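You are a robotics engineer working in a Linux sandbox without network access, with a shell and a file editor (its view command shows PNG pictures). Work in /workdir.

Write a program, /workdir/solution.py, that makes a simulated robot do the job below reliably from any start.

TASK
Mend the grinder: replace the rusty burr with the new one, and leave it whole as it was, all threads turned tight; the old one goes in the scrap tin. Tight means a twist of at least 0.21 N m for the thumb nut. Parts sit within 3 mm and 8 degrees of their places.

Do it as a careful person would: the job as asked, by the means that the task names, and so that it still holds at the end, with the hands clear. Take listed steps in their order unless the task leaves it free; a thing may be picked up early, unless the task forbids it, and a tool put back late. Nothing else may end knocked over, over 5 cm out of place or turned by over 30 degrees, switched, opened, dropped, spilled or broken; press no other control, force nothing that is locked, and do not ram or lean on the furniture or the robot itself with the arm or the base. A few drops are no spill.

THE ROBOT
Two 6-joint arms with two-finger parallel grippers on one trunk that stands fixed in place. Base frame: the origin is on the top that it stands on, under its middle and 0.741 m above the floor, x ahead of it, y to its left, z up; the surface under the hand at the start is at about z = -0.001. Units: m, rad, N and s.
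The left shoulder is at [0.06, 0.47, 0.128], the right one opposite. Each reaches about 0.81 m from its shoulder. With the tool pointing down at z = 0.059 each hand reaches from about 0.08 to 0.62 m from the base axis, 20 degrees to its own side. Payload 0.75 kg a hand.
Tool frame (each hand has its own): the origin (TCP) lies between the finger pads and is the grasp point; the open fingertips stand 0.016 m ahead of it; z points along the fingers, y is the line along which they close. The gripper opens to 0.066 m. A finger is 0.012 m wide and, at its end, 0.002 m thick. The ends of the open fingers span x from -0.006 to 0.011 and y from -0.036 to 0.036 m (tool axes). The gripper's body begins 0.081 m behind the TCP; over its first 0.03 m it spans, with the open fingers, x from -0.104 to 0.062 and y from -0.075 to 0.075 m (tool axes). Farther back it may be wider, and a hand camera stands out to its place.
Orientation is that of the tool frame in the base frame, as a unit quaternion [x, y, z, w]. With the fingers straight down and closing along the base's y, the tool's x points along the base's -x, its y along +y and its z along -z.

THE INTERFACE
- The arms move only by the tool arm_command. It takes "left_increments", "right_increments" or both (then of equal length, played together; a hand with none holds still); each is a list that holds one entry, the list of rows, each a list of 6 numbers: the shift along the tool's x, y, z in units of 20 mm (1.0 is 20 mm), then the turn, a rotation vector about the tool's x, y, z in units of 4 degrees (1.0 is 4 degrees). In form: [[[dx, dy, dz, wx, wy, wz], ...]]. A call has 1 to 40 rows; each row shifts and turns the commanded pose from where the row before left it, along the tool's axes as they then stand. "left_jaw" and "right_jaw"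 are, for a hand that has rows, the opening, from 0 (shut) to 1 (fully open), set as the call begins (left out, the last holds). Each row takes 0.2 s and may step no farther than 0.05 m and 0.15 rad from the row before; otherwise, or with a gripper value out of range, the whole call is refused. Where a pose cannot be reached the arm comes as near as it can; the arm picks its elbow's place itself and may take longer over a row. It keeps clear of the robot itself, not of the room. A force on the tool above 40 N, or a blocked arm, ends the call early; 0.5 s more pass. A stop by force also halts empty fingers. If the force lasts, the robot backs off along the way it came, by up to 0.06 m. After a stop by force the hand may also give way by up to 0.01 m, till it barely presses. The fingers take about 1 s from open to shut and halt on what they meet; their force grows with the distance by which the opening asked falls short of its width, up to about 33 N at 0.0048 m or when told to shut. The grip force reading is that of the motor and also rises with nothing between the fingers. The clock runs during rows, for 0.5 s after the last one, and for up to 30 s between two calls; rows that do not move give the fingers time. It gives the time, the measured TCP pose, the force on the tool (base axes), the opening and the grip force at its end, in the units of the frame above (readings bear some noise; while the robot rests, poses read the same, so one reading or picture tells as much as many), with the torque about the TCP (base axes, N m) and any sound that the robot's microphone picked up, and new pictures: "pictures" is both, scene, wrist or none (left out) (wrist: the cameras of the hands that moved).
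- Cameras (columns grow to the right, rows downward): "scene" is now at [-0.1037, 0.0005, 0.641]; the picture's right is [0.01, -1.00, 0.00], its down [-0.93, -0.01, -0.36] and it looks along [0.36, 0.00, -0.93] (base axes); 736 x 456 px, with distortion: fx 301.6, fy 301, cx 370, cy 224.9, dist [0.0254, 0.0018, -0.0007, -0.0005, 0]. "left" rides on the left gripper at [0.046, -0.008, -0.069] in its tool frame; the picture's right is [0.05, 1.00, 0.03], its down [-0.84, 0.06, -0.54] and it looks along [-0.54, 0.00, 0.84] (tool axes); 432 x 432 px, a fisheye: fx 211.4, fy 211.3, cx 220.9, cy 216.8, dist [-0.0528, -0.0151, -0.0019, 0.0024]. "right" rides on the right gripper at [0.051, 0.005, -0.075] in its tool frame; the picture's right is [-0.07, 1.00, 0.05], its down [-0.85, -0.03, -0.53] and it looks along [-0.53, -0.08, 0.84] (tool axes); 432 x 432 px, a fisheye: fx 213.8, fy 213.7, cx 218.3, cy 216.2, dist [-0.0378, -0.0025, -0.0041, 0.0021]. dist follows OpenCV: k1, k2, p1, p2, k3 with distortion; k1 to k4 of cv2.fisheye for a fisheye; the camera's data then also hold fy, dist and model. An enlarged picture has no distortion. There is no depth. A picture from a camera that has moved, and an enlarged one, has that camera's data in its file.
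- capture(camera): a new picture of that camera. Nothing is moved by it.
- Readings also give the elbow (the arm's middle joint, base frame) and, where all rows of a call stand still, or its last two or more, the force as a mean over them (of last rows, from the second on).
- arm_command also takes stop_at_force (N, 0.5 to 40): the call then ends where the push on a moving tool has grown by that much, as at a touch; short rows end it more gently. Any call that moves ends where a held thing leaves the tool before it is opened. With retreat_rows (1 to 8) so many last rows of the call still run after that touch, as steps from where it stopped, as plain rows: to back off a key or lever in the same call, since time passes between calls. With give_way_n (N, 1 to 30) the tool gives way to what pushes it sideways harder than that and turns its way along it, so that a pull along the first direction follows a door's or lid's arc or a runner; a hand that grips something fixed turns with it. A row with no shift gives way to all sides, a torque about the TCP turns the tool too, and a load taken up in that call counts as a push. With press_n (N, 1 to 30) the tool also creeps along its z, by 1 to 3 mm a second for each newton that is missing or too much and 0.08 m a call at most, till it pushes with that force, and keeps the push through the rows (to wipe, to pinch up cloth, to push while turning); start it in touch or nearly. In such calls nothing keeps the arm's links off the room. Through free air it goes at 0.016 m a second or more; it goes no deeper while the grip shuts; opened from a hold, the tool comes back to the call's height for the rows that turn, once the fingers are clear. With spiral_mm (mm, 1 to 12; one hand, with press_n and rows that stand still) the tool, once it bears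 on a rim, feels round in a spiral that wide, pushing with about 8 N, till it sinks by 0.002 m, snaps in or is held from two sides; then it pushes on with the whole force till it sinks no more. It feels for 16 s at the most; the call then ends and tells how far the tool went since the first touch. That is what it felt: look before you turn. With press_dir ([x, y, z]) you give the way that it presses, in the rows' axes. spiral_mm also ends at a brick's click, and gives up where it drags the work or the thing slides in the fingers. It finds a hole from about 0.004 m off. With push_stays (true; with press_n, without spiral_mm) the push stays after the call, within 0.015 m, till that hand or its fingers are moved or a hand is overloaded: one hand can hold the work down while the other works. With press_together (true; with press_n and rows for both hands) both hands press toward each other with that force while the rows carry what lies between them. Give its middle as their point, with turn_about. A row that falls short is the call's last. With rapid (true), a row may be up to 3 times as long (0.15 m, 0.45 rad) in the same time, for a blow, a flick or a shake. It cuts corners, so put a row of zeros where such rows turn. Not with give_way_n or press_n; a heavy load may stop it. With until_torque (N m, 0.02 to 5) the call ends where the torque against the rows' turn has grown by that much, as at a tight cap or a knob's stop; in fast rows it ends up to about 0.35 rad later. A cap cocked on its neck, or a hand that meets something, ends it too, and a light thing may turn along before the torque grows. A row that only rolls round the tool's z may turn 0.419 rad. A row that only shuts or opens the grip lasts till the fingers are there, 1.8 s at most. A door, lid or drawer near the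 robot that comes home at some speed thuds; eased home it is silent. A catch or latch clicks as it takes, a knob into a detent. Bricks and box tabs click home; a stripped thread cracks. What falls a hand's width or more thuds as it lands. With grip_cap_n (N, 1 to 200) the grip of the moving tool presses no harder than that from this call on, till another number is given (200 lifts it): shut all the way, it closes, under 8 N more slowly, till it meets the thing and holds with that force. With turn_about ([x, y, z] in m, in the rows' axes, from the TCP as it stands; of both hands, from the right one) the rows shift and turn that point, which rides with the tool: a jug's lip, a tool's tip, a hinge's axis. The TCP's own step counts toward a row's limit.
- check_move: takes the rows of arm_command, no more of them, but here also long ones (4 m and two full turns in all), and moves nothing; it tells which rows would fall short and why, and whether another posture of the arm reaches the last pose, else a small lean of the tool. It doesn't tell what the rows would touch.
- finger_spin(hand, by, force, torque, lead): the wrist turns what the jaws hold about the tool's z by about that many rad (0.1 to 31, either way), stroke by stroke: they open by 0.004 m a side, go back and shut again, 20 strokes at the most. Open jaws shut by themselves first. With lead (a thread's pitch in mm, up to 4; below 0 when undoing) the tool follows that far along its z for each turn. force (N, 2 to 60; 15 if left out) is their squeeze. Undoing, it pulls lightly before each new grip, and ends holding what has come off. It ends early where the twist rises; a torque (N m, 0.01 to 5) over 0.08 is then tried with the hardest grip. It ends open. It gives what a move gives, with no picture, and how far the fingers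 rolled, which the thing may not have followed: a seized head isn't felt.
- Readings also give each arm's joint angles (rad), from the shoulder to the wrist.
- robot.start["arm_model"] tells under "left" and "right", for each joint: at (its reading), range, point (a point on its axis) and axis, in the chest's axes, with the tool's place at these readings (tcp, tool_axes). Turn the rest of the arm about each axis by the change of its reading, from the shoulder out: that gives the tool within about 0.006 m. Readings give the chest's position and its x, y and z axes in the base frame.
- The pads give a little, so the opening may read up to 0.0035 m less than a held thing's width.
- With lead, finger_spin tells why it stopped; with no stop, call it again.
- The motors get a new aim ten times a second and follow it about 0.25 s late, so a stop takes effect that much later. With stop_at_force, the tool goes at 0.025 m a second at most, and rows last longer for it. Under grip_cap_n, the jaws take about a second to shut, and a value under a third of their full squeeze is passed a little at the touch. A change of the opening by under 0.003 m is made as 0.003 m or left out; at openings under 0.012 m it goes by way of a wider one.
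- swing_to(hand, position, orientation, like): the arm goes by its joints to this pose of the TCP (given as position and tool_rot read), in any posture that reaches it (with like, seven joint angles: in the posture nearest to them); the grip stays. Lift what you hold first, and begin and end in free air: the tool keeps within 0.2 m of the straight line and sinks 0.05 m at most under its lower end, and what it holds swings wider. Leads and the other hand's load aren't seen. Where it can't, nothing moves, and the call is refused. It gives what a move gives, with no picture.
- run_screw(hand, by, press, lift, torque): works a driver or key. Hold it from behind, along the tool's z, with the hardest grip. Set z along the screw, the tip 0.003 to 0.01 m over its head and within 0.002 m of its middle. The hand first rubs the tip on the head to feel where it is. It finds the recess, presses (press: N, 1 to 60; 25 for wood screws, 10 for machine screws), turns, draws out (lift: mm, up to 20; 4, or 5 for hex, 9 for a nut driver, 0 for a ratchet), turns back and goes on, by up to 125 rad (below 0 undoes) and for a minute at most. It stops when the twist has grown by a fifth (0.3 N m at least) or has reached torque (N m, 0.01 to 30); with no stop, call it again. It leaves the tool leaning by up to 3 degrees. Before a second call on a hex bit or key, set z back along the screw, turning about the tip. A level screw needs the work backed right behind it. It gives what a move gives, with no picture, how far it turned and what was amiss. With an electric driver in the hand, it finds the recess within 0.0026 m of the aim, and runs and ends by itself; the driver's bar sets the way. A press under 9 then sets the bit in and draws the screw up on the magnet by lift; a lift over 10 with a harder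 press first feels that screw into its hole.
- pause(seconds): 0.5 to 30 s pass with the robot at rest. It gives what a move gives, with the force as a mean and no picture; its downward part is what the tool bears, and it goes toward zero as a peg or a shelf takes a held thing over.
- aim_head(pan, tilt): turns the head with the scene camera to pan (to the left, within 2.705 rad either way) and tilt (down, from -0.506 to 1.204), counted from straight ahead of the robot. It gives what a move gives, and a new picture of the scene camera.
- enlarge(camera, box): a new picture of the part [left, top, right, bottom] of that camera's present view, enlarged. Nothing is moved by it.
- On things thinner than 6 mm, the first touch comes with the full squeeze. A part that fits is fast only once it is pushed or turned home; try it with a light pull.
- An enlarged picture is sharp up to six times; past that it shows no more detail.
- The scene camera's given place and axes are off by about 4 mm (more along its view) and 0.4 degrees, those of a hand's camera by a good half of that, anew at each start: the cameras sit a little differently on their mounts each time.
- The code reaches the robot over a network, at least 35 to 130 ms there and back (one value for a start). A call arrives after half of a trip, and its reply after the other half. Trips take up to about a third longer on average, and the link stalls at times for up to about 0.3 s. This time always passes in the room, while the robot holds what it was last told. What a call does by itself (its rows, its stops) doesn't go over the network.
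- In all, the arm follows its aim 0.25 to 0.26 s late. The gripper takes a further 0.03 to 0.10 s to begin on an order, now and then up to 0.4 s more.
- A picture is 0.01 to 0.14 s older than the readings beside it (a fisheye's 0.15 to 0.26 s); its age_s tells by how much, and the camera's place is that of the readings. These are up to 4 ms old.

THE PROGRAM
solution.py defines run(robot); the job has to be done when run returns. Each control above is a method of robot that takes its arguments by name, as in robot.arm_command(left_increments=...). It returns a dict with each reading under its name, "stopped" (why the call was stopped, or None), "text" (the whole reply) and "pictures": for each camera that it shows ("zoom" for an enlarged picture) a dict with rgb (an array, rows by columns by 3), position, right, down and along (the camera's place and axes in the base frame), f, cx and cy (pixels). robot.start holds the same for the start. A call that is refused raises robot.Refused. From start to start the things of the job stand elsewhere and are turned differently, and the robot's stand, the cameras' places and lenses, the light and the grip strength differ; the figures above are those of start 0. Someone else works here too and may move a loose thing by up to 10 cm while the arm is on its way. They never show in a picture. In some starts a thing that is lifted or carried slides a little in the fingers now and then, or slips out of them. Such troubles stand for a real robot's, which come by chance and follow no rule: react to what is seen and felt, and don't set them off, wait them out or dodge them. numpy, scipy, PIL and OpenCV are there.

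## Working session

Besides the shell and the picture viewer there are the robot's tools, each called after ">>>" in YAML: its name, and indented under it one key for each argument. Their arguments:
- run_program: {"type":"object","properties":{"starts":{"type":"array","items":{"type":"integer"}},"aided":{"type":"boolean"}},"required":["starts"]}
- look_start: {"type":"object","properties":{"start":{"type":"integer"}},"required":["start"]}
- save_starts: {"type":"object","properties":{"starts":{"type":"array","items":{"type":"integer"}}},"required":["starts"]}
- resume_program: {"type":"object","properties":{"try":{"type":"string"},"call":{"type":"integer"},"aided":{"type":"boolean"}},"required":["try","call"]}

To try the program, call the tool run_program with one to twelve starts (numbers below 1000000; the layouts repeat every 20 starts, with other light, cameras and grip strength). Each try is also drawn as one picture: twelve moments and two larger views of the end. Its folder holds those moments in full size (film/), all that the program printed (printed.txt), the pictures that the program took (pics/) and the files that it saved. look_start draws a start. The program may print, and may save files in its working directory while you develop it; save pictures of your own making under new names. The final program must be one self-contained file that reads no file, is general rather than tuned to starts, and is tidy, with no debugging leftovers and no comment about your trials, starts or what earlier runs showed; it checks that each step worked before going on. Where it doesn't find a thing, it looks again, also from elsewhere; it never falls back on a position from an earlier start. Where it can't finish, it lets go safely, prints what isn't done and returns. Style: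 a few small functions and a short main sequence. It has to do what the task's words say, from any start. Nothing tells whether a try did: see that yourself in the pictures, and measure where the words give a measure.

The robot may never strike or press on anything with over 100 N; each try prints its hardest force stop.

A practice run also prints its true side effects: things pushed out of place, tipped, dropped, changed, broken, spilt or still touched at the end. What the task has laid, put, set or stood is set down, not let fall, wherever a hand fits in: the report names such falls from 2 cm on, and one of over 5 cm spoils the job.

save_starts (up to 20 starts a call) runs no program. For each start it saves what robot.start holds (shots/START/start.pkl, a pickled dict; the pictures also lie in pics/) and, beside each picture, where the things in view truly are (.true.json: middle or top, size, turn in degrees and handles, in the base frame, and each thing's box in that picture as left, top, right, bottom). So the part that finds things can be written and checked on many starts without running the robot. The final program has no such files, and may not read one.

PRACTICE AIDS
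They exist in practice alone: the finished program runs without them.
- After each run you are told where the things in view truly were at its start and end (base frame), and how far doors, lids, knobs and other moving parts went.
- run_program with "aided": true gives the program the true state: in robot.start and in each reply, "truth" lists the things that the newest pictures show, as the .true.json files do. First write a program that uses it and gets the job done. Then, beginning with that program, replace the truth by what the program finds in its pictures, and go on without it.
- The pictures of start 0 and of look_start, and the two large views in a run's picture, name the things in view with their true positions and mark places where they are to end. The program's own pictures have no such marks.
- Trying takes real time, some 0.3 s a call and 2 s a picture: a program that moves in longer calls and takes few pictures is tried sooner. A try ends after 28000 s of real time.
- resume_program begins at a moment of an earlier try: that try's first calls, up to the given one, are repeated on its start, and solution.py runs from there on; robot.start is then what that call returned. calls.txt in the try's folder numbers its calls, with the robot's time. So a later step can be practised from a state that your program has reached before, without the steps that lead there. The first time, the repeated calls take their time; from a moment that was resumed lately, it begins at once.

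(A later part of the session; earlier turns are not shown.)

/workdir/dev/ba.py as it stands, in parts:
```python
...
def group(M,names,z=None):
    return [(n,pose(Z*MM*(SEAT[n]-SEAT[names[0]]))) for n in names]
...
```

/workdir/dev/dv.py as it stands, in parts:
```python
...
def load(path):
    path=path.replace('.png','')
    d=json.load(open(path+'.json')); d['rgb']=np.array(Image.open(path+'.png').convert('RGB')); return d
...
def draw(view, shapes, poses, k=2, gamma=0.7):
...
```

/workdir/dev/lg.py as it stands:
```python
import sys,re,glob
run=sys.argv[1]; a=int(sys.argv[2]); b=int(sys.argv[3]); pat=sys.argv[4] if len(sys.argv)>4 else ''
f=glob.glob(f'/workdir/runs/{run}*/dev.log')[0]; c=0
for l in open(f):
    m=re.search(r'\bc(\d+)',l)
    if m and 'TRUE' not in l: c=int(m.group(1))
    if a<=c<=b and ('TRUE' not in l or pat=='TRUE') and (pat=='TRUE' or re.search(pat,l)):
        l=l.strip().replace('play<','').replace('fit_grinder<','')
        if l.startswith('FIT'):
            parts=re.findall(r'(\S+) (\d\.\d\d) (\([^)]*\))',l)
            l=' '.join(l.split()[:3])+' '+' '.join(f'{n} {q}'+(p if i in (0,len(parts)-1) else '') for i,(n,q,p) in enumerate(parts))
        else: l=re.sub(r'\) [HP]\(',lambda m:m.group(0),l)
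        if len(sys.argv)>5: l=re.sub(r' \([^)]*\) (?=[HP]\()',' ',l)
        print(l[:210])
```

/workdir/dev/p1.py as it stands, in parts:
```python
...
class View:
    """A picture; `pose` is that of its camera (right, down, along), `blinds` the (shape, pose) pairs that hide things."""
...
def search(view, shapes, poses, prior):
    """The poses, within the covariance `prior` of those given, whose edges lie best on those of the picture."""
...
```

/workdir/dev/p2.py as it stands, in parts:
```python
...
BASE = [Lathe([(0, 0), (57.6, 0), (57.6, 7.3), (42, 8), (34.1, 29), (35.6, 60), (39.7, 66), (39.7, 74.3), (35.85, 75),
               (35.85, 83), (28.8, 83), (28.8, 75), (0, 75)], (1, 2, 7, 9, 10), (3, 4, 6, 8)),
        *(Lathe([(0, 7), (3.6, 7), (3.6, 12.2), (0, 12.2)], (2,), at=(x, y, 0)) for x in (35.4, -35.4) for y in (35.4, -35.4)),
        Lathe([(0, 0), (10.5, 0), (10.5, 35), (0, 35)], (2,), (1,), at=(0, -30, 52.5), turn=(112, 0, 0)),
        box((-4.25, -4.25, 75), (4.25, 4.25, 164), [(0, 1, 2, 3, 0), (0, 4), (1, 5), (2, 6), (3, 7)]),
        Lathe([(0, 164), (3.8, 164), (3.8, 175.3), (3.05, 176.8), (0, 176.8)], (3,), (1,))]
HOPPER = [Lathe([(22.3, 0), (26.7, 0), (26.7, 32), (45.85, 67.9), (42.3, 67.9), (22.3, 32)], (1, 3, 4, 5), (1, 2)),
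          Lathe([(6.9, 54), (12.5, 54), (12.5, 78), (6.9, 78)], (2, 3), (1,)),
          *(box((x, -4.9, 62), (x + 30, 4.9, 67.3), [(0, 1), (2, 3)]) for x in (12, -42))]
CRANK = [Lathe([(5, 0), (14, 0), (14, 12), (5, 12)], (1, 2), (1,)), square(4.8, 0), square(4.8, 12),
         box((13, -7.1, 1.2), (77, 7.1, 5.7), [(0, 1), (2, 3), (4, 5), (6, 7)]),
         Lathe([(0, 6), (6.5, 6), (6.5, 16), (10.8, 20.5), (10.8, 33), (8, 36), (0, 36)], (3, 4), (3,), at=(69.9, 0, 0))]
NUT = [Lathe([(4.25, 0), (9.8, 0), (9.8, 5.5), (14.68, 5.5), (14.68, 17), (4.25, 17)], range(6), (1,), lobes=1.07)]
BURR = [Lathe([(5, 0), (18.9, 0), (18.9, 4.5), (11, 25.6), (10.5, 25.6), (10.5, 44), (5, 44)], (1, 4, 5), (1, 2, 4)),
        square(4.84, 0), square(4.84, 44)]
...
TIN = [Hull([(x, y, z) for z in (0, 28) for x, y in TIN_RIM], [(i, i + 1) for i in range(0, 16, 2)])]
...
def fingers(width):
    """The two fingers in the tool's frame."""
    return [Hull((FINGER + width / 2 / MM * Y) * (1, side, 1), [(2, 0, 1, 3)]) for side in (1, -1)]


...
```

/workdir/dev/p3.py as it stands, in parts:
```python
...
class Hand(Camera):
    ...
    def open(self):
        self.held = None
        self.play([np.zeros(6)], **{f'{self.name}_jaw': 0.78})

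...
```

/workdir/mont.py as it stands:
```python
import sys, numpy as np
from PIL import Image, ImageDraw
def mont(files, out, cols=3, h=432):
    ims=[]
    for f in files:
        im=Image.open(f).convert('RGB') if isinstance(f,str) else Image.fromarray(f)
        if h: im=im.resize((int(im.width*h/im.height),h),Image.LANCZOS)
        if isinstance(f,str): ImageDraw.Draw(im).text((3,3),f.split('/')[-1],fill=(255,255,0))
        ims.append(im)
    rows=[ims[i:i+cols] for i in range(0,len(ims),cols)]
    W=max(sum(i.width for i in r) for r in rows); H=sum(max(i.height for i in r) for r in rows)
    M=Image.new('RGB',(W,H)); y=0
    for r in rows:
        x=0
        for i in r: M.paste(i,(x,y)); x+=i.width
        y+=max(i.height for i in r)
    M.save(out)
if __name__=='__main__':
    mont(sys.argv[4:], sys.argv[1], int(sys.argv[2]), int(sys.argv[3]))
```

View /workdir/runs/017_start13/film.png

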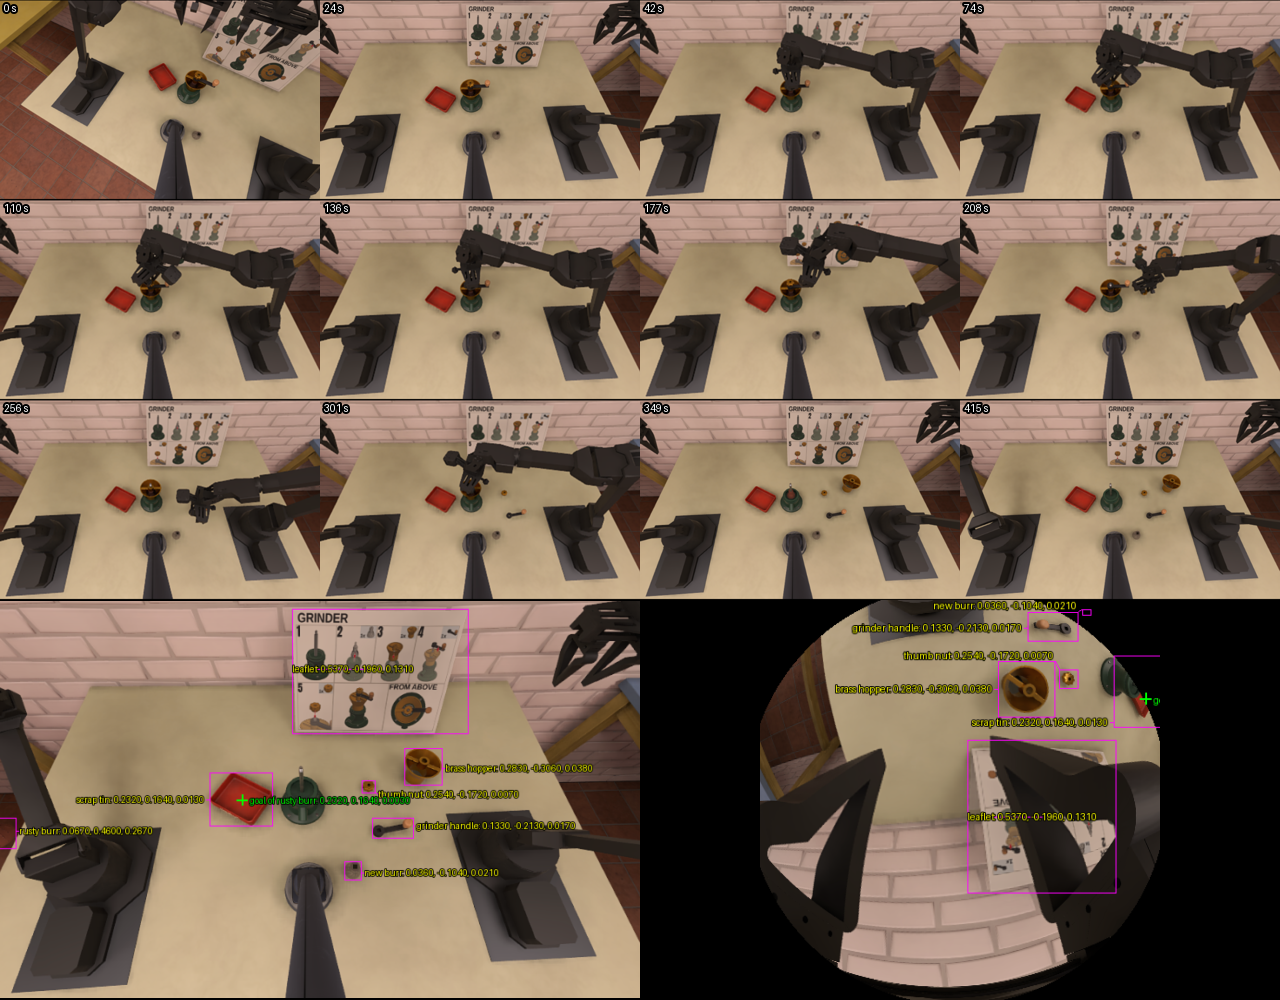

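```bash
cd /workdir; for a in "017_start14 196 207" "017_start14 436 443" "017_start16 108 114" "017_start16 286 294"; do echo "== $a"; python3 dev/lg.py $a '.' s | cut -c1-190; done; grep -n -A1 -m3 TROUBLE runs/017_start16/dev.log | head; grep TRUE runs/017_start16/dev.log | awk 'NR%12==0' | cut -c1-220
```

```text
== 017_start14 196 207
c196 t303 r move<lower H(-1.1,-0.4,160.3|h155.2 t0.3,-0.1) F[0 2 4] M0.01 w51.6
c197 t304 r move<lower H(-0.4,0.4,155.2|h155.3 t-0.0,-0.1) F[0 2 4] M-0.03 w51.6
c198 t305 r move<lower H(-1.0,0.3,151.3|h155.5 t-0.1,0.0) F[ 0 -1  2] M0.00 w51.6
c199 t306 r move<lower H(0.3,-0.0,147.8|h155.5 t-0.0,0.5) F[0 0 2] M0.02 w51.6
c200 t306 r move<lower H(-0.2,0.1,145.5|h155.5 t-0.0,0.5) F[1 1 3] M-0.02 w51.6
c201 t307 r move<lower H(0.5,-0.2,143.3|h155.5 t0.0,0.6) F[-1  2  4] M-0.01 w51.6
c202 t308 r close<take_off H(0.5,-0.2,143.3|h155.5 t0.0,0.6) F[0 1 5] M-0.03 w22.8
c203 t310 r move<lift P(1.9,-0.6,81.4|h0.4 t-0.2,-0.7) F[ 0 -2 -7] M0.00 w22.8
c204 t311 r move<lift P(3.0,-0.9,97.9|h0.5 t-0.4,-1.5) F[ 0  1 -8] M0.00 w22.8
TROUBLE c205 the hopper slipped out of the fingers
c205 t313 r move<lift H(0.2,-0.2,193.1|h155.4 t0.1,0.1) F[-1 -2 -1] M-0.01 w0.0 stopped in row 3 (right hand): the held thing left the tool; the comma
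c206 t314 r move<go H(1.4,0.1,239.1|h155.4 t0.1,0.2) F[-2 -7 -5] M-0.03 w0.0
c207 t319 r move<go H(379.7,70.7,320.1|h85.7 t1.2,0.3) F[-4  0 -6] M-0.03 w0.0
== 017_start14 436 443
c436 t606 r move<lower H(169.0,73.8,73.4|h120.3 t-0.2,-0.5) F[0 1 5] M0.06 w51.9
c437 t607 r move<lower H(167.5,72.2,70.8|h120.3 t0.3,-0.3) F[0 1 4] M0.02 w51.9
c438 t607 r move<lower H(167.8,72.6,68.3|h120.3 t0.4,-0.2) F[1 1 3] M0.08 w51.9
c439 t608 r move<lower H(168.6,73.6,66.6|h119.7 t0.0,-0.3) F[1 0 4] M-0.03 w51.9
c440 t609 r close<pick_up H(169.0,73.1,65.1|h120.0 t-0.0,-0.2) F[ 1 -1  2] M0.02 w22.8
TROUBLE c441 the hopper slipped out of the fingers
c441 t612 r move<go H(171.6,69.6,126.1|h119.8 t-0.3,1.6) F[ 0 -1 -1] M0.01 w0.0 stopped in row 6 (right hand): the held thing left the tool; the comma
c442 t614 r move<go H(172.8,68.5,234.4|h119.9 t-0.5,2.5) F[ 0  0 -5] M0.01 w0.0
c443 t617 r move<go H(380.1,71.6,326.0|h85.3 t1.3,-0.5) F[-4  0 -7] M-0.08 w0.0
== 017_start16 108 114
c108 t175 r close<take_off H(-0.3,0.2,181.2|h168.1 t0.3,-20.0) F[ 4  5 10] M0.00 w27.9
c109 t176 r move<lift P(0.1,0.0,171.3|h-101.6 t0.5,-0.1) F[ -5  -4 -10] M-0.11 w27.9
c110 t177 r move<lift P(0.5,-0.2,171.7|h-101.3 t2.6,-0.6) F[ -6  -4 -26] M-0.03 w27.9
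c111 t179 r move<lift P(2.5,-1.0,177.5|h-101.8 t2.9,-0.9) F[ -3  -2 -32] M-0.01 w27.9
TROUBLE c112 the thumb nut slipped out of the fingers
c112 t180 r move<go H(2.8,2.1,240.9|h167.7 t-0.2,-20.9) F[-1 -2 -2] M0.01 w0.0 stopped in row 2 (right hand): the held thing left the tool; the comma
c113 t185 r move<go H(444.6,-92.1,305.2|h92.0 t1.0,0.8) F[ 2  0 -2] M-0.03 w0.0
== 017_start16 286 294
c286 t378 r move<lift P(0.5,1.1,133.5|h0.7 t-0.1,-0.4) F[ 2  2 -7] M0.02 w22.8
c287 t379 r move<lift P(0.5,0.1,152.5|h0.5 t0.3,0.2) F[ 1  2 -7] M-0.01 w22.8
c288 t380 r move<lift P(-0.1,-0.5,176.1|h0.7 t0.6,0.9) F[-2 -4 -7] M-0.01 w22.8
c289 t380 r move<lift P(0.3,-1.2,192.9|h0.5 t0.2,0.7) F[ -8 -10  -9] M0.01 w22.8
c290 t381 r move<lift P(-0.7,-0.7,199.1|h0.7 t-0.0,0.2) F[ -8 -12 -10] M-0.03 w22.8
c291 t385 r move<go P(273.0,-77.6,197.8|h-28.2 t-0.7,0.3) F[5 4 1] M0.00 w22.8
TROUBLE c292 the hopper slipped out of the fingers
c292 t388 r move<go H(276.2,-76.7,158.2|h126.2 t0.2,-20.9) F[-2  1 -2] M-0.02 w0.0 stopped in row 12 (right hand): the held thing left the tool; the comm thud
c293 t390 r move<go H(276.8,-77.3,220.0|h126.3 t0.1,-20.1) F[ 1  1 -5] M0.02 w0.0
c294 t392 r move<go H(442.3,-94.6,312.9|h91.7 t0.8,-0.5) F[-4  1 -6] M-0.07 w0.0
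238:TROUBLE c112 the thumb nut slipped out of the fingers
239-c112 t180 r play<move<go (378.0,-33.6,240.3|h75.9 t-0.2,-20.9) H(2.8,2.1,240.9|h167.7 t-0.2,-20.9) F[-1 -2 -2] M0.01 w0.0 stopped in row 2 (right hand): the held thing left the tool; the comma
--
607:TROUBLE c292 the hopper slipped out of the fingers
608-c292 t388 r play<move<go (290.9,-304.5,157.6|h34.5 t0.2,-20.9) H(276.2,-76.7,158.2|h126.2 t0.2,-20.9) F[-2  1 -2] M-0.02 w0.0 stopped in row 12 (right hand): the held thing left the tool; the comm thud
--
1045:TROUBLE c444 the new burr sits askew in the fingers
1046-  TRUE new bu[187 -53  18]y-101t0 brass [ 292 -307   35]y-124t0 grinde[ 448 -270   14]y-120t0 thumb [ 240 -148    5]y102t0 rusty [291 185  22]y-101t0 scrap [291 190  10]y-92t0
  TRUE new bu[ 335 -169   18]y-132t0 brass [379 -31 110]y-92t0 grinde[378 -66 165]y-92t6 thumb [379 -31 172]y-160t0 rusty [379 -31  93]y-92t0 scrap [291 190  10]y-92t0
  TRUE new bu[ 335 -169   18]y-132t0 brass [379 -31 110]y-92t0 grinde[378 -66 165]y-92t6 thumb [379 -31 172]y-160t0 rusty [379 -31  93]y-92t0 scrap [291 190  10]y-92t0
  TRUE new bu[ 335 -169   18]y-132t0 brass [379 -31 110]y-92t0 grinde[378 -66 165]y-90t6 thumb [379 -31 172]y-33t0 rusty [379 -31  93]y-92t0 scrap [291 190  10]y-92t0
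  TRUE new bu[ 335 -169   18]y-132t0 brass [379 -31 110]y-92t0 grinde[378 -66 165]y-90t6 thumb [379 -31 173]y-126t0 rusty [379 -31  93]y-92t0 scrap [291 190  10]y-92t0
  TRUE new bu[ 335 -169   18]y-132t0 brass [379 -31 110]y-92t0 grinde[378 -66 165]y-90t6 thumb [379 -31 174]y144t0 rusty [379 -31  93]y-92t0 scrap [291 190  10]y-92t0
  TRUE new bu[ 335 -169   18]y-132t0 brass [379 -31 110]y-92t0 grinde[378 -66 165]y-90t6 thumb [379 -31 175]y54t0 rusty [379 -31  93]y-92t0 scrap [291 190  10]y-92t0
  TRUE new bu[ 335 -169   18]y-132t0 brass [379 -31 110]y-92t0 grinde[378 -66 165]y-90t6 thumb [379 -31 176]y-36t0 rusty [379 -31  93]y-92t0 scrap [291 190  10]y-92t0
  TRUE new bu[ 335 -169   18]y-132t0 brass [379 -31 110]y-92t0 grinde[378 -66 165]y-90t6 thumb [379 -31 176]y99t0 rusty [379 -31  93]y-92t0 scrap [291 190  10]y-92t0
  TRUE new bu[ 335 -169   18]y-132t0 brass [379 -31 110]y-92t0 grinde[378 -66 165]y-90t6 thumb [379 -31 176]y98t0 rusty [379 -31  93]y-92t0 scrap [291 190  10]y-92t0
  TRUE new bu[ 335 -169   18]y-132t0 brass [379 -31 110]y-92t0 grinde[378 -66 165]y-90t6 thumb [379 -31 176]y94t0 rusty [379 -31  93]y-92t0 scrap [291 190  10]y-92t0
  TRUE new bu[ 335 -169   18]y-132t0 brass [379 -31 110]y-92t0 grinde[378 -66 165]y-90t6 thumb [379 -31 176]y94t0 rusty [379 -31  93]y-92t0 scrap [291 190  10]y-92t0
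  TRUE new bu[ 335 -169   18]y-132t0 brass [379 -31 110]y-92t0 grinde[378 -66 165]y-90t6 thumb [379 -31 176]y94t0 rusty [379 -31  93]y-92t0 scrap [291 190  10]y-92t0
  TRUE new bu[ 335 -169   18]y-132t0 brass [379 -31 110]y-92t0 grinde[378 -66 165]y-90t6 thumb [379 -31 177]y-36t0 rusty [379 -31  93]y-92t0 scrap [291 190  10]y-92t0
  TRUE new bu[ 335 -169   18]y-132t0 brass [379 -31 110]y-92t0 grinde[378 -66 165]y-90t6 thumb [379 -31 177]y100t0 rusty [379 -31  93]y-92t0 scrap [291 190  10]y-92t0
  TRUE new bu[ 335 -169   18]y-132t0 brass [379 -31 110]y-92t0 grinde[378 -66 164]y-91t8 thumb [378 -32 198]y100t0 rusty [379 -31  93]y-92t0 scrap [291 190  10]y-92t0
  TRUE new bu[ 335 -169   18]y-132t0 brass [379 -31 110]y-92t0 grinde[378 -66 164]y-91t8 thumb [ 240 -148   21]y102t2 rusty [379 -31  93]y-92t0 scrap [291 190  10]y-92t0
  TRUE new bu[ 335 -169   18]y-132t0 brass [379 -31 110]y-92t0 grinde[378 -66 164]y-91t8 thumb [ 240 -148    5]y102t0 rusty [379 -31  93]y-92t0 scrap [291 190  10]y-92t0
  TRUE new bu[ 335 -169   18]y-132t0 brass [379 -31 110]y-92t0 grinde[378 -66 164]y-91t8 thumb [ 240 -148    5]y102t0 rusty [379 -31  93]y-92t0 scrap [291 190  10]y-92t0
  TRUE new bu[ 335 -169   18]y-132t0 brass [379 -31 110]y-92t0 grinde[378 -67 195]y-91t9 thumb [ 240 -148    5]y102t0 rusty [379 -31  93]y-92t0 scrap [291 190  10]y-92t0
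  TRUE new bu[ 335 -169   18]y-132t0 brass [379 -31 110]y-92t0 grinde[ 448 -270   40]y-120t1 thumb [ 240 -148    5]y102t0 rusty [379 -31  93]y-92t0 scrap [291 190  10]y-92t0
  TRUE new bu[ 335 -169   18]y-132t0 brass [379 -31 110]y-92t0 grinde[ 447 -270   15]y-120t1 thumb [ 240 -148    5]y102t0 rusty [379 -31  93]y-92t0 scrap [291 190  10]y-92t0
  TRUE new bu[ 335 -169   18]y-132t0 brass [379 -31 110]y-92t0 grinde[ 448 -270   14]y-120t0 thumb [ 240 -148    5]y102t0 rusty [379 -31  93]y-92t0 scrap [291 190  10]y-92t0
  TRUE new bu[ 335 -169   18]y-132t0 brass [379 -31 110]y-92t0 grinde[ 448 -270   14]y-120t0 thumb [ 240 -148    5]y102t0 rusty [379 -31  93]y-92t0 scrap [291 190  10]y-92t0
  TRUE new bu[ 335 -169   18]y-132t0 brass [378 -30 209]y-94t1 grinde[ 448 -270   14]y-120t0 thumb [ 240 -148    5]y102t0 rusty [379 -31  93]y-92t0 scrap [291 190  10]y-92t0
  TRUE new bu[ 335 -169   18]y-132t0 brass [ 292 -307   35]y-124t0 grinde[ 448 -270   14]y-120t0 thumb [ 240 -148    5]y102t0 rusty [379 -31  93]y-92t0 scrap [291 190  10]y-92t0
  TRUE new bu[ 335 -169   18]y-132t0 brass [ 292 -307   35]y-124t0 grinde[ 448 -270   14]y-120t0 thumb [ 240 -148    5]y102t0 rusty [379 -31  93]y-92t0 scrap [291 190  10]y-92t0
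  TRUE new bu[ 335 -169   18]y-132t0 brass [ 292 -307   35]y-124t0 grinde[ 448 -270   14]y-120t0 thumb [ 240 -148    5]y102t0 rusty [379 -31  93]y-92t0 scrap [291 190  10]y-92t0
  TRUE new bu[ 335 -169   18]y-132t0 brass [ 292 -307   35]y-124t0 grinde[ 448 -270   14]y-120t0 thumb [ 240 -148    5]y102t0 rusty [379 -31  97]y-92t0 scrap [291 190  10]y-92t0
  TRUE new bu[ 335 -169   18]y-132t0 brass [ 292 -307   35]y-124t0 grinde[ 448 -270   14]y-120t0 thumb [ 240 -148    5]y102t0 rusty [293 193 125]y-100t1 scrap [291 190  10]y-92t0
  TRUE new bu[ 335 -169   18]y-132t0 brass [ 292 -307   35]y-124t0 grinde[ 448 -270   14]y-120t0 thumb [ 240 -148    5]y102t0 rusty [291 186  31]y-100t2 scrap [291 190  10]y-92t0
  TRUE new bu[ 335 -169   18]y-132t0 brass [ 292 -307   35]y-124t0 grinde[ 448 -270   14]y-120t0 thumb [ 240 -148    5]y102t0 rusty [291 185  22]y-101t0 scrap [291 190  10]y-92t0
  TRUE new bu[ 335 -169   18]y-132t0 brass [ 292 -307   35]y-124t0 grinde[ 448 -270   14]y-120t0 thumb [ 240 -148    5]y102t0 rusty [291 185  22]y-101t0 scrap [291 190  10]y-92t0
  TRUE new bu[ 335 -169   18]y-132t0 brass [ 292 -307   35]y-124t0 grinde[ 448 -270   14]y-120t0 thumb [ 240 -148    5]y102t0 rusty [291 185  22]y-101t0 scrap [291 190  10]y-92t0
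  TRUE new bu[346 -32 229]y-93t2 brass [ 292 -307   35]y-124t0 grinde[ 448 -270   14]y-120t0 thumb [ 240 -148    5]y102t0 rusty [291 185  22]y-101t0 scrap [291 190  10]y-92t0
  TRUE new bu[186 -52  53]y-101t0 brass [ 292 -307   35]y-124t0 grinde[ 448 -270   14]y-120t0 thumb [ 240 -148    5]y102t0 rusty [291 185  22]y-101t0 scrap [291 190  10]y-92t0
  TRUE new bu[186 -53  23]y-100t1 brass [ 292 -307   35]y-124t0 grinde[ 448 -270   14]y-120t0 thumb [ 240 -148    5]y102t0 rusty [291 185  22]y-101t0 scrap [291 190  10]y-92t0
  TRUE new bu[187 -53  18]y-101t0 brass [ 292 -307   35]y-124t0 grinde[ 448 -270   14]y-120t0 thumb [ 240 -148    5]y102t0 rusty [291 185  22]y-101t0 scrap [291 190  10]y-92t0
  TRUE new bu[187 -53  18]y-101t0 brass [ 292 -307   35]y-124t0 grinde[ 448 -270   14]y-120t0 thumb [ 240 -148    5]y102t0 rusty [291 185  22]y-101t0 scrap [291 190  10]y-92t0
  TRUE new bu[348 -21 209]y-92t0 brass [ 292 -307   35]y-124t0 grinde[ 448 -270   14]y-120t0 thumb [ 240 -148    5]y102t0 rusty [291 185  22]y-101t0 scrap [291 190  10]y-92t0
  TRUE new bu[379 -32 196]y-92t1 brass [ 292 -307   35]y-124t0 grinde[ 448 -270   14]y-120t0 thumb [ 240 -148    5]y102t0 rusty [291 185  22]y-101t0 scrap [291 190  10]y-92t0
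  TRUE new bu[379 -31 113]y-92t0 brass [ 292 -307   35]y-124t0 grinde[ 448 -270   14]y-120t0 thumb [ 240 -148    5]y102t0 rusty [291 185  22]y-101t0 scrap [291 190  10]y-92t0
  TRUE new bu[379 -31  93]y-92t0 brass [ 292 -307   35]y-124t0 grinde[ 448 -270   14]y-120t0 thumb [ 240 -148    5]y102t0 rusty [291 185  22]y-101t0 scrap [291 190  10]y-92t0
  TRUE new bu[379 -31  93]y-92t0 brass [ 292 -307   35]y-124t0 grinde[ 448 -270   14]y-120t0 thumb [ 240 -148    5]y102t0 rusty [291 185  22]y-101t0 scrap [291 190  10]y-92t0
  TRUE new bu[379 -31  93]y-92t0 brass [ 292 -307   35]y-124t0 grinde[ 448 -270   14]y-120t0 thumb [ 240 -148    5]y102t0 rusty [291 185  22]y-101t0 scrap [291 190  10]y-92t0
  TRUE new bu[379 -31  93]y-92t0 brass [379 -27 186]y-92t2 grinde[ 448 -270   14]y-120t0 thumb [ 240 -148    5]y102t0 rusty [291 185  22]y-101t0 scrap [291 190  10]y-92t0
  TRUE new bu[379 -31  93]y-92t0 brass [378 -32 142]y-92t0 grinde[ 448 -270   14]y-120t0 thumb [ 240 -148    5]y102t0 rusty [291 185  22]y-101t0 scrap [291 190  10]y-92t0
  TRUE new bu[379 -31  93]y-92t0 brass [378 -30 111]y-92t1 grinde[ 448 -270   14]y-120t0 thumb [ 240 -148    5]y102t0 rusty [291 185  22]y-101t0 scrap [291 190  10]y-92t0
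  TRUE new bu[379 -31  93]y-92t0 brass [379 -30 110]y-93t0 grinde[ 448 -270   14]y-120t0 thumb [ 240 -148    5]y102t0 rusty [291 185  22]y-101t0 scrap [291 190  10]y-92t0
  TRUE new bu[379 -31  93]y-92t0 brass [379 -30 110]y-92t0 grinde[ 448 -270   14]y-120t0 thumb [ 240 -148    5]y102t0 rusty [291 185  22]y-101t0 scrap [291 190  10]y-92t0
  TRUE new bu[379 -31  93]y-92t0 brass [378 -32 110]y-93t0 grinde[ 448 -270   14]y-120t0 thumb [ 240 -148    5]y102t0 rusty [291 185  22]y-101t0 scrap [291 190  10]y-92t0
  TRUE new bu[379 -31  93]y-92t0 brass [378 -32 110]y-93t0 grinde[ 448 -270   14]y-120t0 thumb [ 240 -148    5]y102t0 rusty [291 185  22]y-101t0 scrap [291 190  10]y-92t0
  TRUE new bu[379 -31  93]y-92t0 brass [378 -32 110]y-93t0 grinde[343 -53 209]y-85t1 thumb [ 240 -148    5]y102t0 rusty [291 185  22]y-101t0 scrap [291 190  10]y-92t0
  TRUE new bu[379 -31  93]y-92t0 brass [378 -32 110]y-93t0 grinde[377 -65 212]y-92t1 thumb [ 240 -148    5]y102t0 rusty [291 185  22]y-101t0 scrap [291 190  10]y-92t0
  TRUE new bu[379 -31  93]y-92t0 brass [378 -32 110]y-93t0 grinde[377 -66 183]y-92t1 thumb [ 240 -148    5]y102t0 rusty [291 185  22]y-101t0 scrap [291 190  10]y-92t0
  TRUE new bu[379 -31  93]y-92t0 brass [378 -32 110]y-93t0 grinde[377 -66 175]y-91t2 thumb [ 240 -148    5]y102t0 rusty [291 185  22]y-101t0 scrap [291 190  10]y-92t0
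  TRUE new bu[379 -31  93]y-92t0 brass [378 -32 110]y-93t0 grinde[377 -66 174]y-91t2 thumb [ 240 -148    5]y102t0 rusty [291 185  22]y-101t0 scrap [291 190  10]y-92t0
  TRUE new bu[379 -31  93]y-92t0 brass [378 -32 110]y-93t0 grinde[378 -66 164]y-92t8 thumb [ 240 -148    5]y102t0 rusty [291 185  22]y-101t0 scrap [291 190  10]y-92t0
  TRUE new bu[379 -31  93]y-92t0 brass [378 -32 110]y-93t0 grinde[378 -66 164]y-92t8 thumb [ 240 -148    5]y102t0 rusty [291 185  22]y-101t0 scrap [291 190  10]y-92t0
  TRUE new bu[379 -31  93]y-92t0 brass [378 -32 110]y-93t0 grinde[378 -66 164]y-92t8 thumb [397 -48 196]y65t1 rusty [291 185  22]y-101t0 scrap [291 190  10]y-92t0
  TRUE new bu[379 -31  93]y-92t0 brass [378 -32 110]y-93t0 grinde[378 -66 164]y-92t8 thumb [378 -32 197]y65t1 rusty [291 185  22]y-101t0 scrap [291 190  10]y-92t0
  TRUE new bu[379 -31  93]y-92t0 brass [378 -32 110]y-93t0 grinde[378 -66 164]y-92t8 thumb [379 -31 177]y65t0 rusty [291 185  22]y-101t0 scrap [291 190  10]y-92t0
  TRUE new bu[379 -31  93]y-92t0 brass [378 -32 110]y-93t0 grinde[378 -66 164]y-92t8 thumb [379 -31 177]y65t0 rusty [291 185  22]y-101t0 scrap [291 190  10]y-92t0
  TRUE new bu[379 -31  93]y-92t0 brass [378 -32 110]y-93t0 grinde[378 -66 164]y-92t8 thumb [379 -31 177]y65t0 rusty [291 185  22]y-101t0 scrap [291 190  10]y-92t0
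  TRUE new bu[379 -31  93]y-92t0 brass [378 -32 110]y-93t0 grinde[378 -66 164]y-92t8 thumb [379 -31 177]y-36t0 rusty [291 185  22]y-101t0 scrap [291 190  10]y-92t0
  TRUE new bu[379 -31  93]y-92t0 brass [378 -32 110]y-93t0 grinde[378 -66 164]y-92t8 thumb [379 -31 176]y54t0 rusty [291 185  22]y-101t0 scrap [291 190  10]y-92t0
  TRUE new bu[379 -31  93]y-92t0 brass [378 -32 110]y-93t0 grinde[378 -66 164]y-92t8 thumb [379 -31 175]y143t0 rusty [291 185  22]y-101t0 scrap [291 190  10]y-92t0
  TRUE new bu[379 -31  93]y-92t0 brass [378 -32 110]y-93t0 grinde[378 -66 164]y-92t8 thumb [379 -31 174]y10t0 rusty [291 185  22]y-101t0 scrap [291 190  10]y-92t0
  TRUE new bu[379 -31  93]y-92t0 brass [378 -32 110]y-93t0 grinde[378 -66 164]y-92t8 thumb [379 -31 174]y99t0 rusty [291 185  22]y-101t0 scrap [291 190  10]y-92t0
  TRUE new bu[379 -31  93]y-92t0 brass [378 -32 110]y-93t0 grinde[379 -66 165]y-92t7 thumb [379 -31 173]y-171t0 rusty [291 185  22]y-101t0 scrap [291 190  10]y-92t0
  TRUE new bu[379 -31  93]y-92t0 brass [378 -32 110]y-93t0 grinde[377 -65 165]y-93t5 thumb [379 -31 172]y-81t0 rusty [291 185  22]y-101t0 scrap [291 190  10]y-92t0
  TRUE new bu[379 -31  93]y-92t0 brass [378 -32 110]y-93t0 grinde[377 -65 166]y-93t4 thumb [379 -31 171]y145t0 rusty [291 185  22]y-101t0 scrap [291 190  10]y-92t0
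  TRUE new bu[379 -31  93]y-92t0 brass [378 -32 110]y-93t0 grinde[380 -65 167]y-88t2 thumb [379 -31 170]y-126t0 rusty [291 185  22]y-101t0 scrap [291 190  10]y-92t0
  TRUE new bu[379 -31  93]y-92t0 brass [378 -32 110]y-93t0 grinde[381 -64 167]y-87t0 thumb [379 -31 170]y57t0 rusty [291 185  22]y-101t0 scrap [291 190  10]y-92t0
  TRUE new bu[379 -31  93]y-92t0 brass [378 -32 110]y-93t0 grinde[381 -64 167]y-87t0 thumb [379 -31 170]y54t0 rusty [291 185  22]y-101t0 scrap [291 190  10]y-92t0
```

```bash
cd /workdir; cat > dev/tr.py <<'E'
"""tr.py RUN FROM TO names : prints the calls at which the true state of the named things changed"""
import sys,re,glob
run=sys.argv[1]; a=int(sys.argv[2]); b=int(sys.argv[3]); names=sys.argv[4].split(',')
c=0; last=None; pend=None
for l in open(glob.glob(f'/workdir/runs/{run}*/dev.log')[0]):
    if 'TRUE' in l:
        s=' '.join(re.sub(r'\s+',' ',m.group(0)) for n in names for m in [re.search(n+r'[a-z ]*\[[^\]]*\]\S*',l)] if m)
        if s and s!=last: pend=last=s
        continue
    m=re.search(r'\bc(\d+)',l)
    if m: c=int(m.group(1))
    if pend and a<=c<=b: print(re.sub(r' \([^)]*\) (?=[HP]\()',' ',l.strip().replace('play<',''))[:95],'=>',pend)
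    pend=None
E
python3 dev/tr.py 017_start16 790 900 grinde
```

```text
c825 t1039 r move<turn_nut P(-0.9,-1.0,166.0|h78.5 t0.3,0.6) F[ -6 -10   1] M0.05 w27.9 => grinde[379 -66 165]y-92t7
c831 t1051 r move<turn_nut P(-0.8,-1.3,165.7|h-56.3 t-0.4,-0.2) F[ -9 -14   0] M0.10 w27.9 => grinde[378 -66 165]y-92t6
c837 t1063 r move<turn_nut P(-1.3,-0.8,165.2|h169.1 t0.7,-0.5) F[ -9 -14  -1] M0.08 w27.9 => grinde[377 -65 165]y-93t5
c843 t1072 r close<grip_nut H(0.4,-0.1,174.6|h-144.5 t-0.0,-12.0) F[-11 -12  -2] M-0.09 w27.9 => grinde[377 -66 165]y-93t5
c844 t1083 r move<turn_nut P(-0.2,-1.2,165.4|h43.6 t-0.4,0.4) F[ -8 -15  -2] M0.10 w27.9 => grinde[377 -65 166]y-93t4
c853 t1102 r move<turn_nut P(-0.4,-1.0,164.3|h-91.7 t-0.3,-0.8) F[ -8 -13   0] M0.04 w27.9 => grinde[377 -65 166]y-93t3
c856 t1108 r move<go H(0.5,-1.4,176.0|h-147.0 t0.0,-12.1) F[-10 -12  -5] M-0.04 w51.0 => grinde[380 -65 166]y-88t3
c861 t1120 r move<turn_nut P(-0.8,-1.0,163.7|h130.8 t1.0,0.6) F[-6 -8  0] M0.11 w27.9 => grinde[380 -65 167]y-89t2
c864 t1126 r move<go H(0.4,-0.0,174.9|h-146.7 t-0.4,-11.6) F[-4 -5 -2] M-0.02 w51.0 => grinde[380 -65 167]y-88t2
c868 t1138 r move<turn_nut P(-0.6,-0.9,163.2|h-1.7 t-0.7,0.4) F[ -9 -12  -2] M0.13 w27.9 => grinde[380 -64 167]y-88t0
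c871 t1144 r move<go H(1.7,0.1,175.0|h-146.9 t-0.2,-11.7) F[-10 -11  -5] M-0.07 w51.0 => grinde[381 -65 167]y-86t0
c876 t1152 r move<turn_nut P(-0.1,-0.5,164.4|h-54.3 t-0.0,-0.7) F[-8 -8 -8] M-0.26 w27.9 stoppe => grinde[381 -64 167]y-87t0
```

```bash
cd /workdir; python3 dev/lg.py 017_start16 853 895 '.' s | cut -c1-175; ls runs/017_start16/pics | tail -5
```

```text
c853 t1102 r move<turn_nut P(-0.4,-1.0,164.3|h-91.7 t-0.3,-0.8) F[ -8 -13   0] M0.04 w27.9
c854 t1103 r move<turn_nut P(-0.5,-0.9,164.2|h-101.3 t-0.3,-1.0) F[ -6 -12   0] M0.09 w27.9
c855 t1104 r open<tighten H(0.4,0.4,173.6|h78.7 t-0.2,-12.4) F[ -8 -13  -6] M0.02 w51.0
c856 t1108 r move<go H(0.5,-1.4,176.0|h-147.0 t0.0,-12.1) F[-10 -12  -5] M-0.04 w51.0
c857 t1109 r rest<look<locate H(0.3,-1.4,176.2|h-147.0 t0.0,-12.1) F[-10 -12  -5] M-0.09 w51.0
FIT307 c858 locate<confirm base 0.85(0.7,-0.2,0.5|h0.1 t-0.1,-0.2) burr 0.71 hopper 0.90 crank 0.88 nut 0.87(0.0,0.0,1.4|h-0.6 t0.6,0.3)
c859 t1110 r move<settle H(-0.2,-0.5,175.5|h-146.6 t-0.4,-12.3) F[-10 -12  -5] M-0.06 w51.0
c860 t1112 r close<grip_nut H(-0.1,-0.1,175.5|h-146.5 t-0.6,-12.1) F[ 8  8 11] M0.05 w27.9
c861 t1120 r move<turn_nut P(-0.8,-1.0,163.7|h130.8 t1.0,0.6) F[-6 -8  0] M0.11 w27.9
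c862 t1121 r move<turn_nut P(-0.8,-0.8,163.4|h123.6 t0.6,0.7) F[-10 -16  -2] M0.13 w28.2
c863 t1122 r open<tighten H(-0.2,0.9,174.1|h79.1 t-0.8,-11.8) F[-2 -3 -1] M0.03 w51.0
c864 t1126 r move<go H(0.4,-0.0,174.9|h-146.7 t-0.4,-11.6) F[-4 -5 -2] M-0.02 w51.0
c865 t1127 r rest<look<locate H(-0.5,0.4,174.9|h-146.5 t-0.7,-11.9) F[-3 -3 -1] M-0.03 w51.0
FIT308 c866 locate<confirm base 0.83(-0.6,0.2,-0.2|h0.1 t0.1,0.2) burr 0.73 hopper 0.94 crank 0.74 nut 0.86(-0.1,0.2,1.0|h0.5 t-0.4,0.1)
c867 t1129 r close<grip_nut H(-0.2,-0.0,175.0|h-146.4 t-0.2,-11.8) F[ 0 -1  1] M0.00 w28.2
c868 t1138 r move<turn_nut P(-0.6,-0.9,163.2|h-1.7 t-0.7,0.4) F[ -9 -12  -2] M0.13 w27.9
c869 t1139 r move<turn_nut P(-0.6,-0.8,163.0|h-11.2 t-0.8,0.3) F[ -9 -12  -1] M0.12 w27.9
c870 t1140 r open<tighten H(0.3,1.3,173.3|h78.2 t-0.3,-11.6) F[5 8 4] M-0.02 w51.0
c871 t1144 r move<go H(1.7,0.1,175.0|h-146.9 t-0.2,-11.7) F[-10 -11  -5] M-0.07 w51.0
c872 t1146 r rest<look<locate H(1.6,0.1,175.0|h-146.9 t-0.2,-11.7) F[-10 -10  -5] M-0.08 w51.0
FIT309 c873 locate<confirm base 0.85(0.3,-0.1,0.0|h0.1 t-0.1,-0.0) burr 0.91 hopper 0.97 crank 0.78 nut 0.86(0.0,0.1,1.4|h-0.8 t0.1,-0.5)
c874 t1147 r move<settle H(-0.4,0.5,175.2|h-146.9 t-0.4,-11.9) F[-1 -1  1] M0.03 w51.0
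c875 t1148 r close<grip_nut H(-0.6,-0.2,175.3|h-146.9 t-0.3,-12.1) F[2 2 7] M0.02 w27.9
c876 t1152 r move<turn_nut P(-0.1,-0.5,164.4|h-54.3 t-0.0,-0.7) F[-8 -8 -8] M-0.26 w27.9 stopped in row 15 (right hand): the torque grew by the amount asked; t
c877 t1153 r open<tighten H(-1.4,-0.3,174.2|h171.9 t-0.1,-12.1) F[6 8 3] M0.04 w51.0
c878 t1154 r move<go H(1.2,-1.1,178.7|h-168.7 t-0.3,-12.0) F[-10 -11  -4] M-0.08 w51.0
c879 t1155 r rest<look<locate H(1.0,-1.2,179.0|h-168.4 t-0.2,-12.1) F[ -9 -11  -5] M-0.04 w51.0
FIT310 c880 locate<confirm base 0.96(-0.2,-1.2,0.0|h-0.0 t-0.4,0.1) burr 0.69 hopper 0.93 crank 0.94 nut 0.87(0.2,0.0,0.0|h-0.6 t-0.1,-0.4)
c881 t1157 r move<settle H(-1.1,3.3,163.0|h170.0 t0.5,-11.1) F[10 13  3] M0.06 w51.0
c882 t1158 r move<settle H(0.5,0.9,175.2|h169.9 t0.1,-11.9) F[10 12  3] M0.03 w51.0
c883 t1159 r close<grip_nut H(0.2,-0.4,175.1|h170.0 t-0.1,-12.1) F[ 9 11  1] M0.05 w27.9
c884 t1160 r move<turn_nut P(-0.0,0.0,164.4|h-54.8 t0.2,-0.2) F[11 12  2] M0.17 w27.9
c885 t1160 r move<turn_nut P(-0.0,0.0,164.4|h-55.2 t0.3,-0.2) F[11 14  3] M0.34 w27.9
c886 t1161 r move<turn_nut P(-0.0,-0.0,164.4|h-56.1 t0.3,-0.3) F[11 12  3] M0.37 w27.9
c887 t1162 r move<turn_nut P(-0.0,-0.1,164.4|h-56.8 t0.3,-0.2) F[11 13  4] M0.41 w27.9
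c888 t1163 r move<turn_nut P(-0.0,-0.1,164.4|h-57.7 t0.3,-0.2) F[11 12  4] M0.46 w27.9
c889 t1164 r move<turn_nut P(-0.0,-0.0,164.4|h-58.6 t0.5,0.0) F[11 13  4] M0.52 w27.9
c890 t1165 r open<wring H(0.4,0.0,175.1|h164.3 t-0.2,-12.0) F[ 9 13  3] M0.04 w51.0
c891 t1166 r rest<look<locate H(0.4,0.0,175.1|h164.3 t-0.2,-12.0) F[10 14  3] M0.03 w51.0
FIT311 c892 locate<confirm base 0.95(-1.0,-0.7,0.3|h-0.2 t-0.1,0.2) burr 0.68 hopper 0.93 crank 0.81 nut 0.87(0.1,-0.4,0.6|h0.9 t-0.3,-0.4)
c893 t1167 r move<go H(3.2,-1.5,235.7|h164.7 t-0.6,-13.0) F[ -8 -11  -6] M0.00 w51.0
c894 t1168 r move<go H(1.5,0.3,227.4|h164.4 t-0.2,-11.7) F[ -9 -12  -6] M0.04 w51.0
c895 t1173 r move<go H(440.7,-91.8,307.0|h91.8 t0.6,0.3) F[3 0 0] M-0.05 w51.0
925_zoom.png
932_zoom.json
932_zoom.png
945_zoom.json
945_zoom.png
```

```bash
cd /workdir; python3 dev/lg.py 017_start16 408 424 '.' s | cut -c1-175; for r in 5 14 16; do grep -h "FIT.* tin 0.[6-9]" runs/017_start$r/dev.log | cut -c1-110 | tail -4; done; cat > dev/ov.py <<'E'
"""ov.py RUN fitnumbers... : overlays"""
from dv import *
import os
SH=dict(base=BASE,hopper=HOPPER,crank=CRANK,nut=NUT,burr=BURR,tin=TIN)
_c={}
def fits(run):
    if run not in _c: _c[run]={f['n']:f for f in pickle.load(open(f'/workdir/runs/{run}/fits.pkl','rb'))}
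    return _c[run]
def picmap(run):
    k=run+'p'
    if k not in _c:
        calls=[int(l.split()[0].strip(':.')) for l in open(f'/workdir/runs/{run}/calls.txt') if l.split() and l.split()[0].strip(':.').isdigit() and any(w in l for w in ('enlarge','capture','aim_head'))]
        files=sorted((f for f in glob.glob(f'/workdir/runs/{run}/pics/*.png') if not os.path.basename(f).startswith('000')),key=lambda f:int(os.path.basename(f).split('_')[0]))
        _c[k]=dict(zip(calls[::-1],files[::-1]))
    return _c[k]
def getview(run,n):
    f=fits(run)[n]
    v=View(load(picmap(run)[f['call']]),f['camera'],[(SH[s] if isinstance(s,str) else fingers(s-0.0002),T) for s,T in f['blinds']])
    return v,f
if __name__=='__main__':
    ims=[]
    for a in sys.argv[1:]:
        if '_' in a: run=a; continue
        v,f=getview(run,int(a)); ims.append(draw(v,[SH[s] for s in f['names']],f['poses']))
    mont(ims,'/workdir/dev/v1.png',3 if len(ims)!=4 else 2,520 if len(ims)!=4 else 700)
E
head -12 runs/017_start16/calls.txt; ls runs/017_start16/pics | head -20 | tr '\n' ' '
```

```text
c408 t547 r move<go P(1.2,-31.5,211.0|h179.4 t-1.1,-0.9) F[ -7 -12  -8] M-0.02 w20.1
c409 t548 r move<go P(-0.9,-32.8,204.3|h-180.0 t-0.7,-0.5) F[2 1 3] M-0.03 w20.1
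c410 t549 r move<go P(-1.3,-35.6,190.1|h-179.7 t0.4,0.3) F[-2 -2 -2] M0.00 w20.1
c411 t550 r rest<look<see_held P(-1.3,-35.6,190.1|h-179.7 t0.4,0.3) F[-2 -5 -2] M-0.03 w20.1
FIT251 c412 see_held<line_up<put_on burr 0.86(0.2,0.4,0.2|h-0.3 t-0.1,-0.9)
c413 t551 r move<go P(-0.4,-36.4,209.1|h-179.8 t0.3,-0.6) F[ -9 -12 -10] M-0.05 w20.1
c414 t556 r move<go P(441.2,-97.9,274.0|h91.4 t0.7,9.4) F[4 0 0] M-0.01 w20.1
c416 t561 r move<go P(32.2,-192.6,194.8|h171.3 t-0.6,1.4) F[-3 -8 -5] M-0.03 w19.8
c417 t565 r move<go P(20.4,-192.8,57.1|h172.1 t-0.1,-1.0) F[0 2 1] M0.04 w19.8
c418 t566 r rest<look<see_held P(20.2,-192.8,57.1|h172.1 t-0.1,-1.2) F[0 1 3] M0.01 w19.8
FIT252 c419 see_held<set_down<put_away burr 0.84(0.2,0.0,-0.7|h-5.1 t0.1,-0.3)
c420 t567 r move<go P(26.3,-194.2,34.6|h171.4 t0.1,0.1) F[0 1 2] M0.03 w19.8
c421 t568 r move<lower P(27.6,-193.5,30.0|h172.0 t0.2,0.2) F[1 2 2] M0.02 w19.8
c422 t569 r move<lower P(26.7,-192.1,26.1|h171.7 t0.0,-0.2) F[0 2 2] M0.03 w19.8
c423 t569 r move<lower P(27.8,-192.5,23.8|h171.7 t-0.0,-0.0) F[0 2 2] M0.04 w19.8
c424 t570 r move<lower P(27.7,-192.5,20.5|h171.7 t0.0,0.2) F[-1  0  2] M0.05 w19.8
  FIT91 c244 sight<find<scrap tin 0.65 (-0.4,10.7,2.0|h0.3 t3.9,0.3)
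  FIT94 c245 sight<find<scrap tin 0.68 (-2.1,-4.3,0.4|h-1.3 t-3.6,2.2)
  FIT103 c280 sight<look_again<scrap tin 0.99 (-7.3,1.4,-5.5|h-1.6 t-0.4,1.0)
  FIT106 c308 sight<find<scrap tin 0.74 (7.4,-3.5,1.4|h1.4 t-0.3,-0.8)
  FIT144 c282 sight<find<scrap tin 0.64 (-1.0,0.0,0.1|h-0.1 t-0.0,4.7)
  FIT147 c282 sight<find<scrap tin 0.64 (-0.0,-14.0,-1.2|h-0.1 t4.7,0.0)
  FIT177 c317 sight<look_again<scrap tin 0.96 (-3.2,-1.8,-5.4|h-0.7 t0.7,0.3)
  FIT180 c344 sight<find<scrap tin 0.95 (3.7,-0.7,-0.3|h0.7 t0.3,-0.2)
  FIT144 c309 sight<find<scrap tin 0.83 (2.2,1.3,-0.8|h-2.1 t1.8,0.1)
  FIT180 c315 sight<find<scrap tin 0.62 (-9.3,-0.1,1.8|h2.2 t4.4,1.4)
  FIT210 c377 sight<find<scrap tin 0.86 (8.3,-2.0,-0.5|h0.9 t-0.3,0.9)
1 1.2 s aim_head
2 5.4 s arm_command
3 9.5 s arm_command
4 10.6 s pause
5 10.6 s enlarge
6 11.7 s pause
7 11.8 s enlarge
8 11.8 s capture
9 15.6 s enlarge
10 23.1 s capture
11 24.1 s arm_command
12 28.6 s arm_command
000_left.json 000_left.png 000_right.json 000_right.png 000_scene.json 000_scene.png 001_scene.json 001_scene.png 006_zoom.json 006_zoom.png 008_zoom.json 008_zoom.png 009_scene.json 009_scene.png 010_zoom.json 010_zoom.png 011_scene.json 011_scene.png 016_zoom.json 016_zoom.png 
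```

```bash
cd /workdir; for r in 5 14 16; do ls runs/017_start$r/pics/*.png | wc -l; grep -cE "enlarge|capture|aim_head" runs/017_start$r/calls.txt; done; cat runs/017_start16/pics/016_zoom.json; tail -3 runs/017_start16/calls.txt; python3 dev/lg.py 017_start16 378 408 'travel|go|close|look_again' | cut -c1-175; grep -h "FIT.*look_again.* tin" runs/017_start16/dev.log
```

```text
114
111
132
129
153
150
{"position": [0.281, -0.1578, 0.2673], "right": [-0.7391, 0.6734, 0.0095], "down": [0.2984, 0.3147, 0.9011], "along": [0.6038, 0.6689, -0.4336], "f": 447.9, "cx": 170.6, "cy": 395.8, "age_s": 0.195}893 1167.4 s arm_command
894 1168.2 s arm_command
895 1173.4 s arm_command
c392 t527 r move<go (324.2,-185.9,211.7|h48.2 t-0.7,-9.3) H(156.7,-47.0,212.3|h140.0 t-0.7,-9.3) F[-5 -5 -3] M-0.03 w51.0
c393 t530 r move<go (324.6,-176.0,125.3|h48.8 t0.0,-11.4) H(146.8,-46.9,125.9|h140.6 t0.0,-11.4) F[1 1 4] M0.00 w51.0
FIT247 c395 sight<look_again<pick_up burr 0.90(1.3,-1.4,-0.7|h-0.2 t-0.4,-0.2)
FIT248 c395 sight<look_again<pick_up burr 0.79(0.4,-1.9,-0.5|h-5.9 t-0.4,-0.1)
FIT249 c395 sight<look_again<pick_up burr 0.77(-0.5,-1.9,-0.8|h3.1 t-0.4,0.2)
c396 t532 r move<go (323.6,-178.9,116.6|h48.4 t-0.2,-10.3) H(149.7,-47.9,117.2|h140.1 t-0.2,-10.3) F[1 1 3] M0.00 w51.0
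c397 t534 r move<go (328.9,-173.6,68.2|h48.8 t-0.3,-10.5) H(144.2,-42.7,68.8|h140.5 t-0.3,-10.5) F[0 1 4] M0.05 w51.0
FIT250 c399 sight<look_again<pick_up burr 0.80(-0.1,0.4,0.0|h-0.0 t-0.0,-0.0)
c405 t541 r close<pick_up (332.6,-168.8,33.4|h48.8 t-0.4,-10.4) H(139.3,-39.1,34.0|h140.5 t-0.4,-10.4) F[-1 -1  5] M-0.03 w20.1
c406 t544 r move<go (331.5,-169.1,218.4|h48.8 t-0.2,-8.4) P(140.4,-40.1,184.4|h140.2 t-0.2,1.6) F[ 1  1 -6] M0.02 w20.1
c407 t545 r move<go (332.8,-169.7,233.0|h48.9 t-0.6,-10.2) P(140.3,-37.9,198.9|h140.3 t-0.6,-0.2) F[ 1  1 -6] M0.00 w20.1
c408 t547 r move<go (343.4,-31.9,245.0|h88.0 t-1.2,-10.9) P(1.2,-31.5,211.0|h179.4 t-1.1,-0.9) F[ -7 -12  -8] M-0.02 w20.1
  FIT207 c349 sight<look_again<scrap tin 1.00 (-7.8,1.3,-0.8|h-0.8 t0.2,-1.1)
```

```bash
cd /workdir/dev; python3 ov.py 017_start16 144 207 210 017_start5 103 106 017_start14 177
```

```text
(no output)
```

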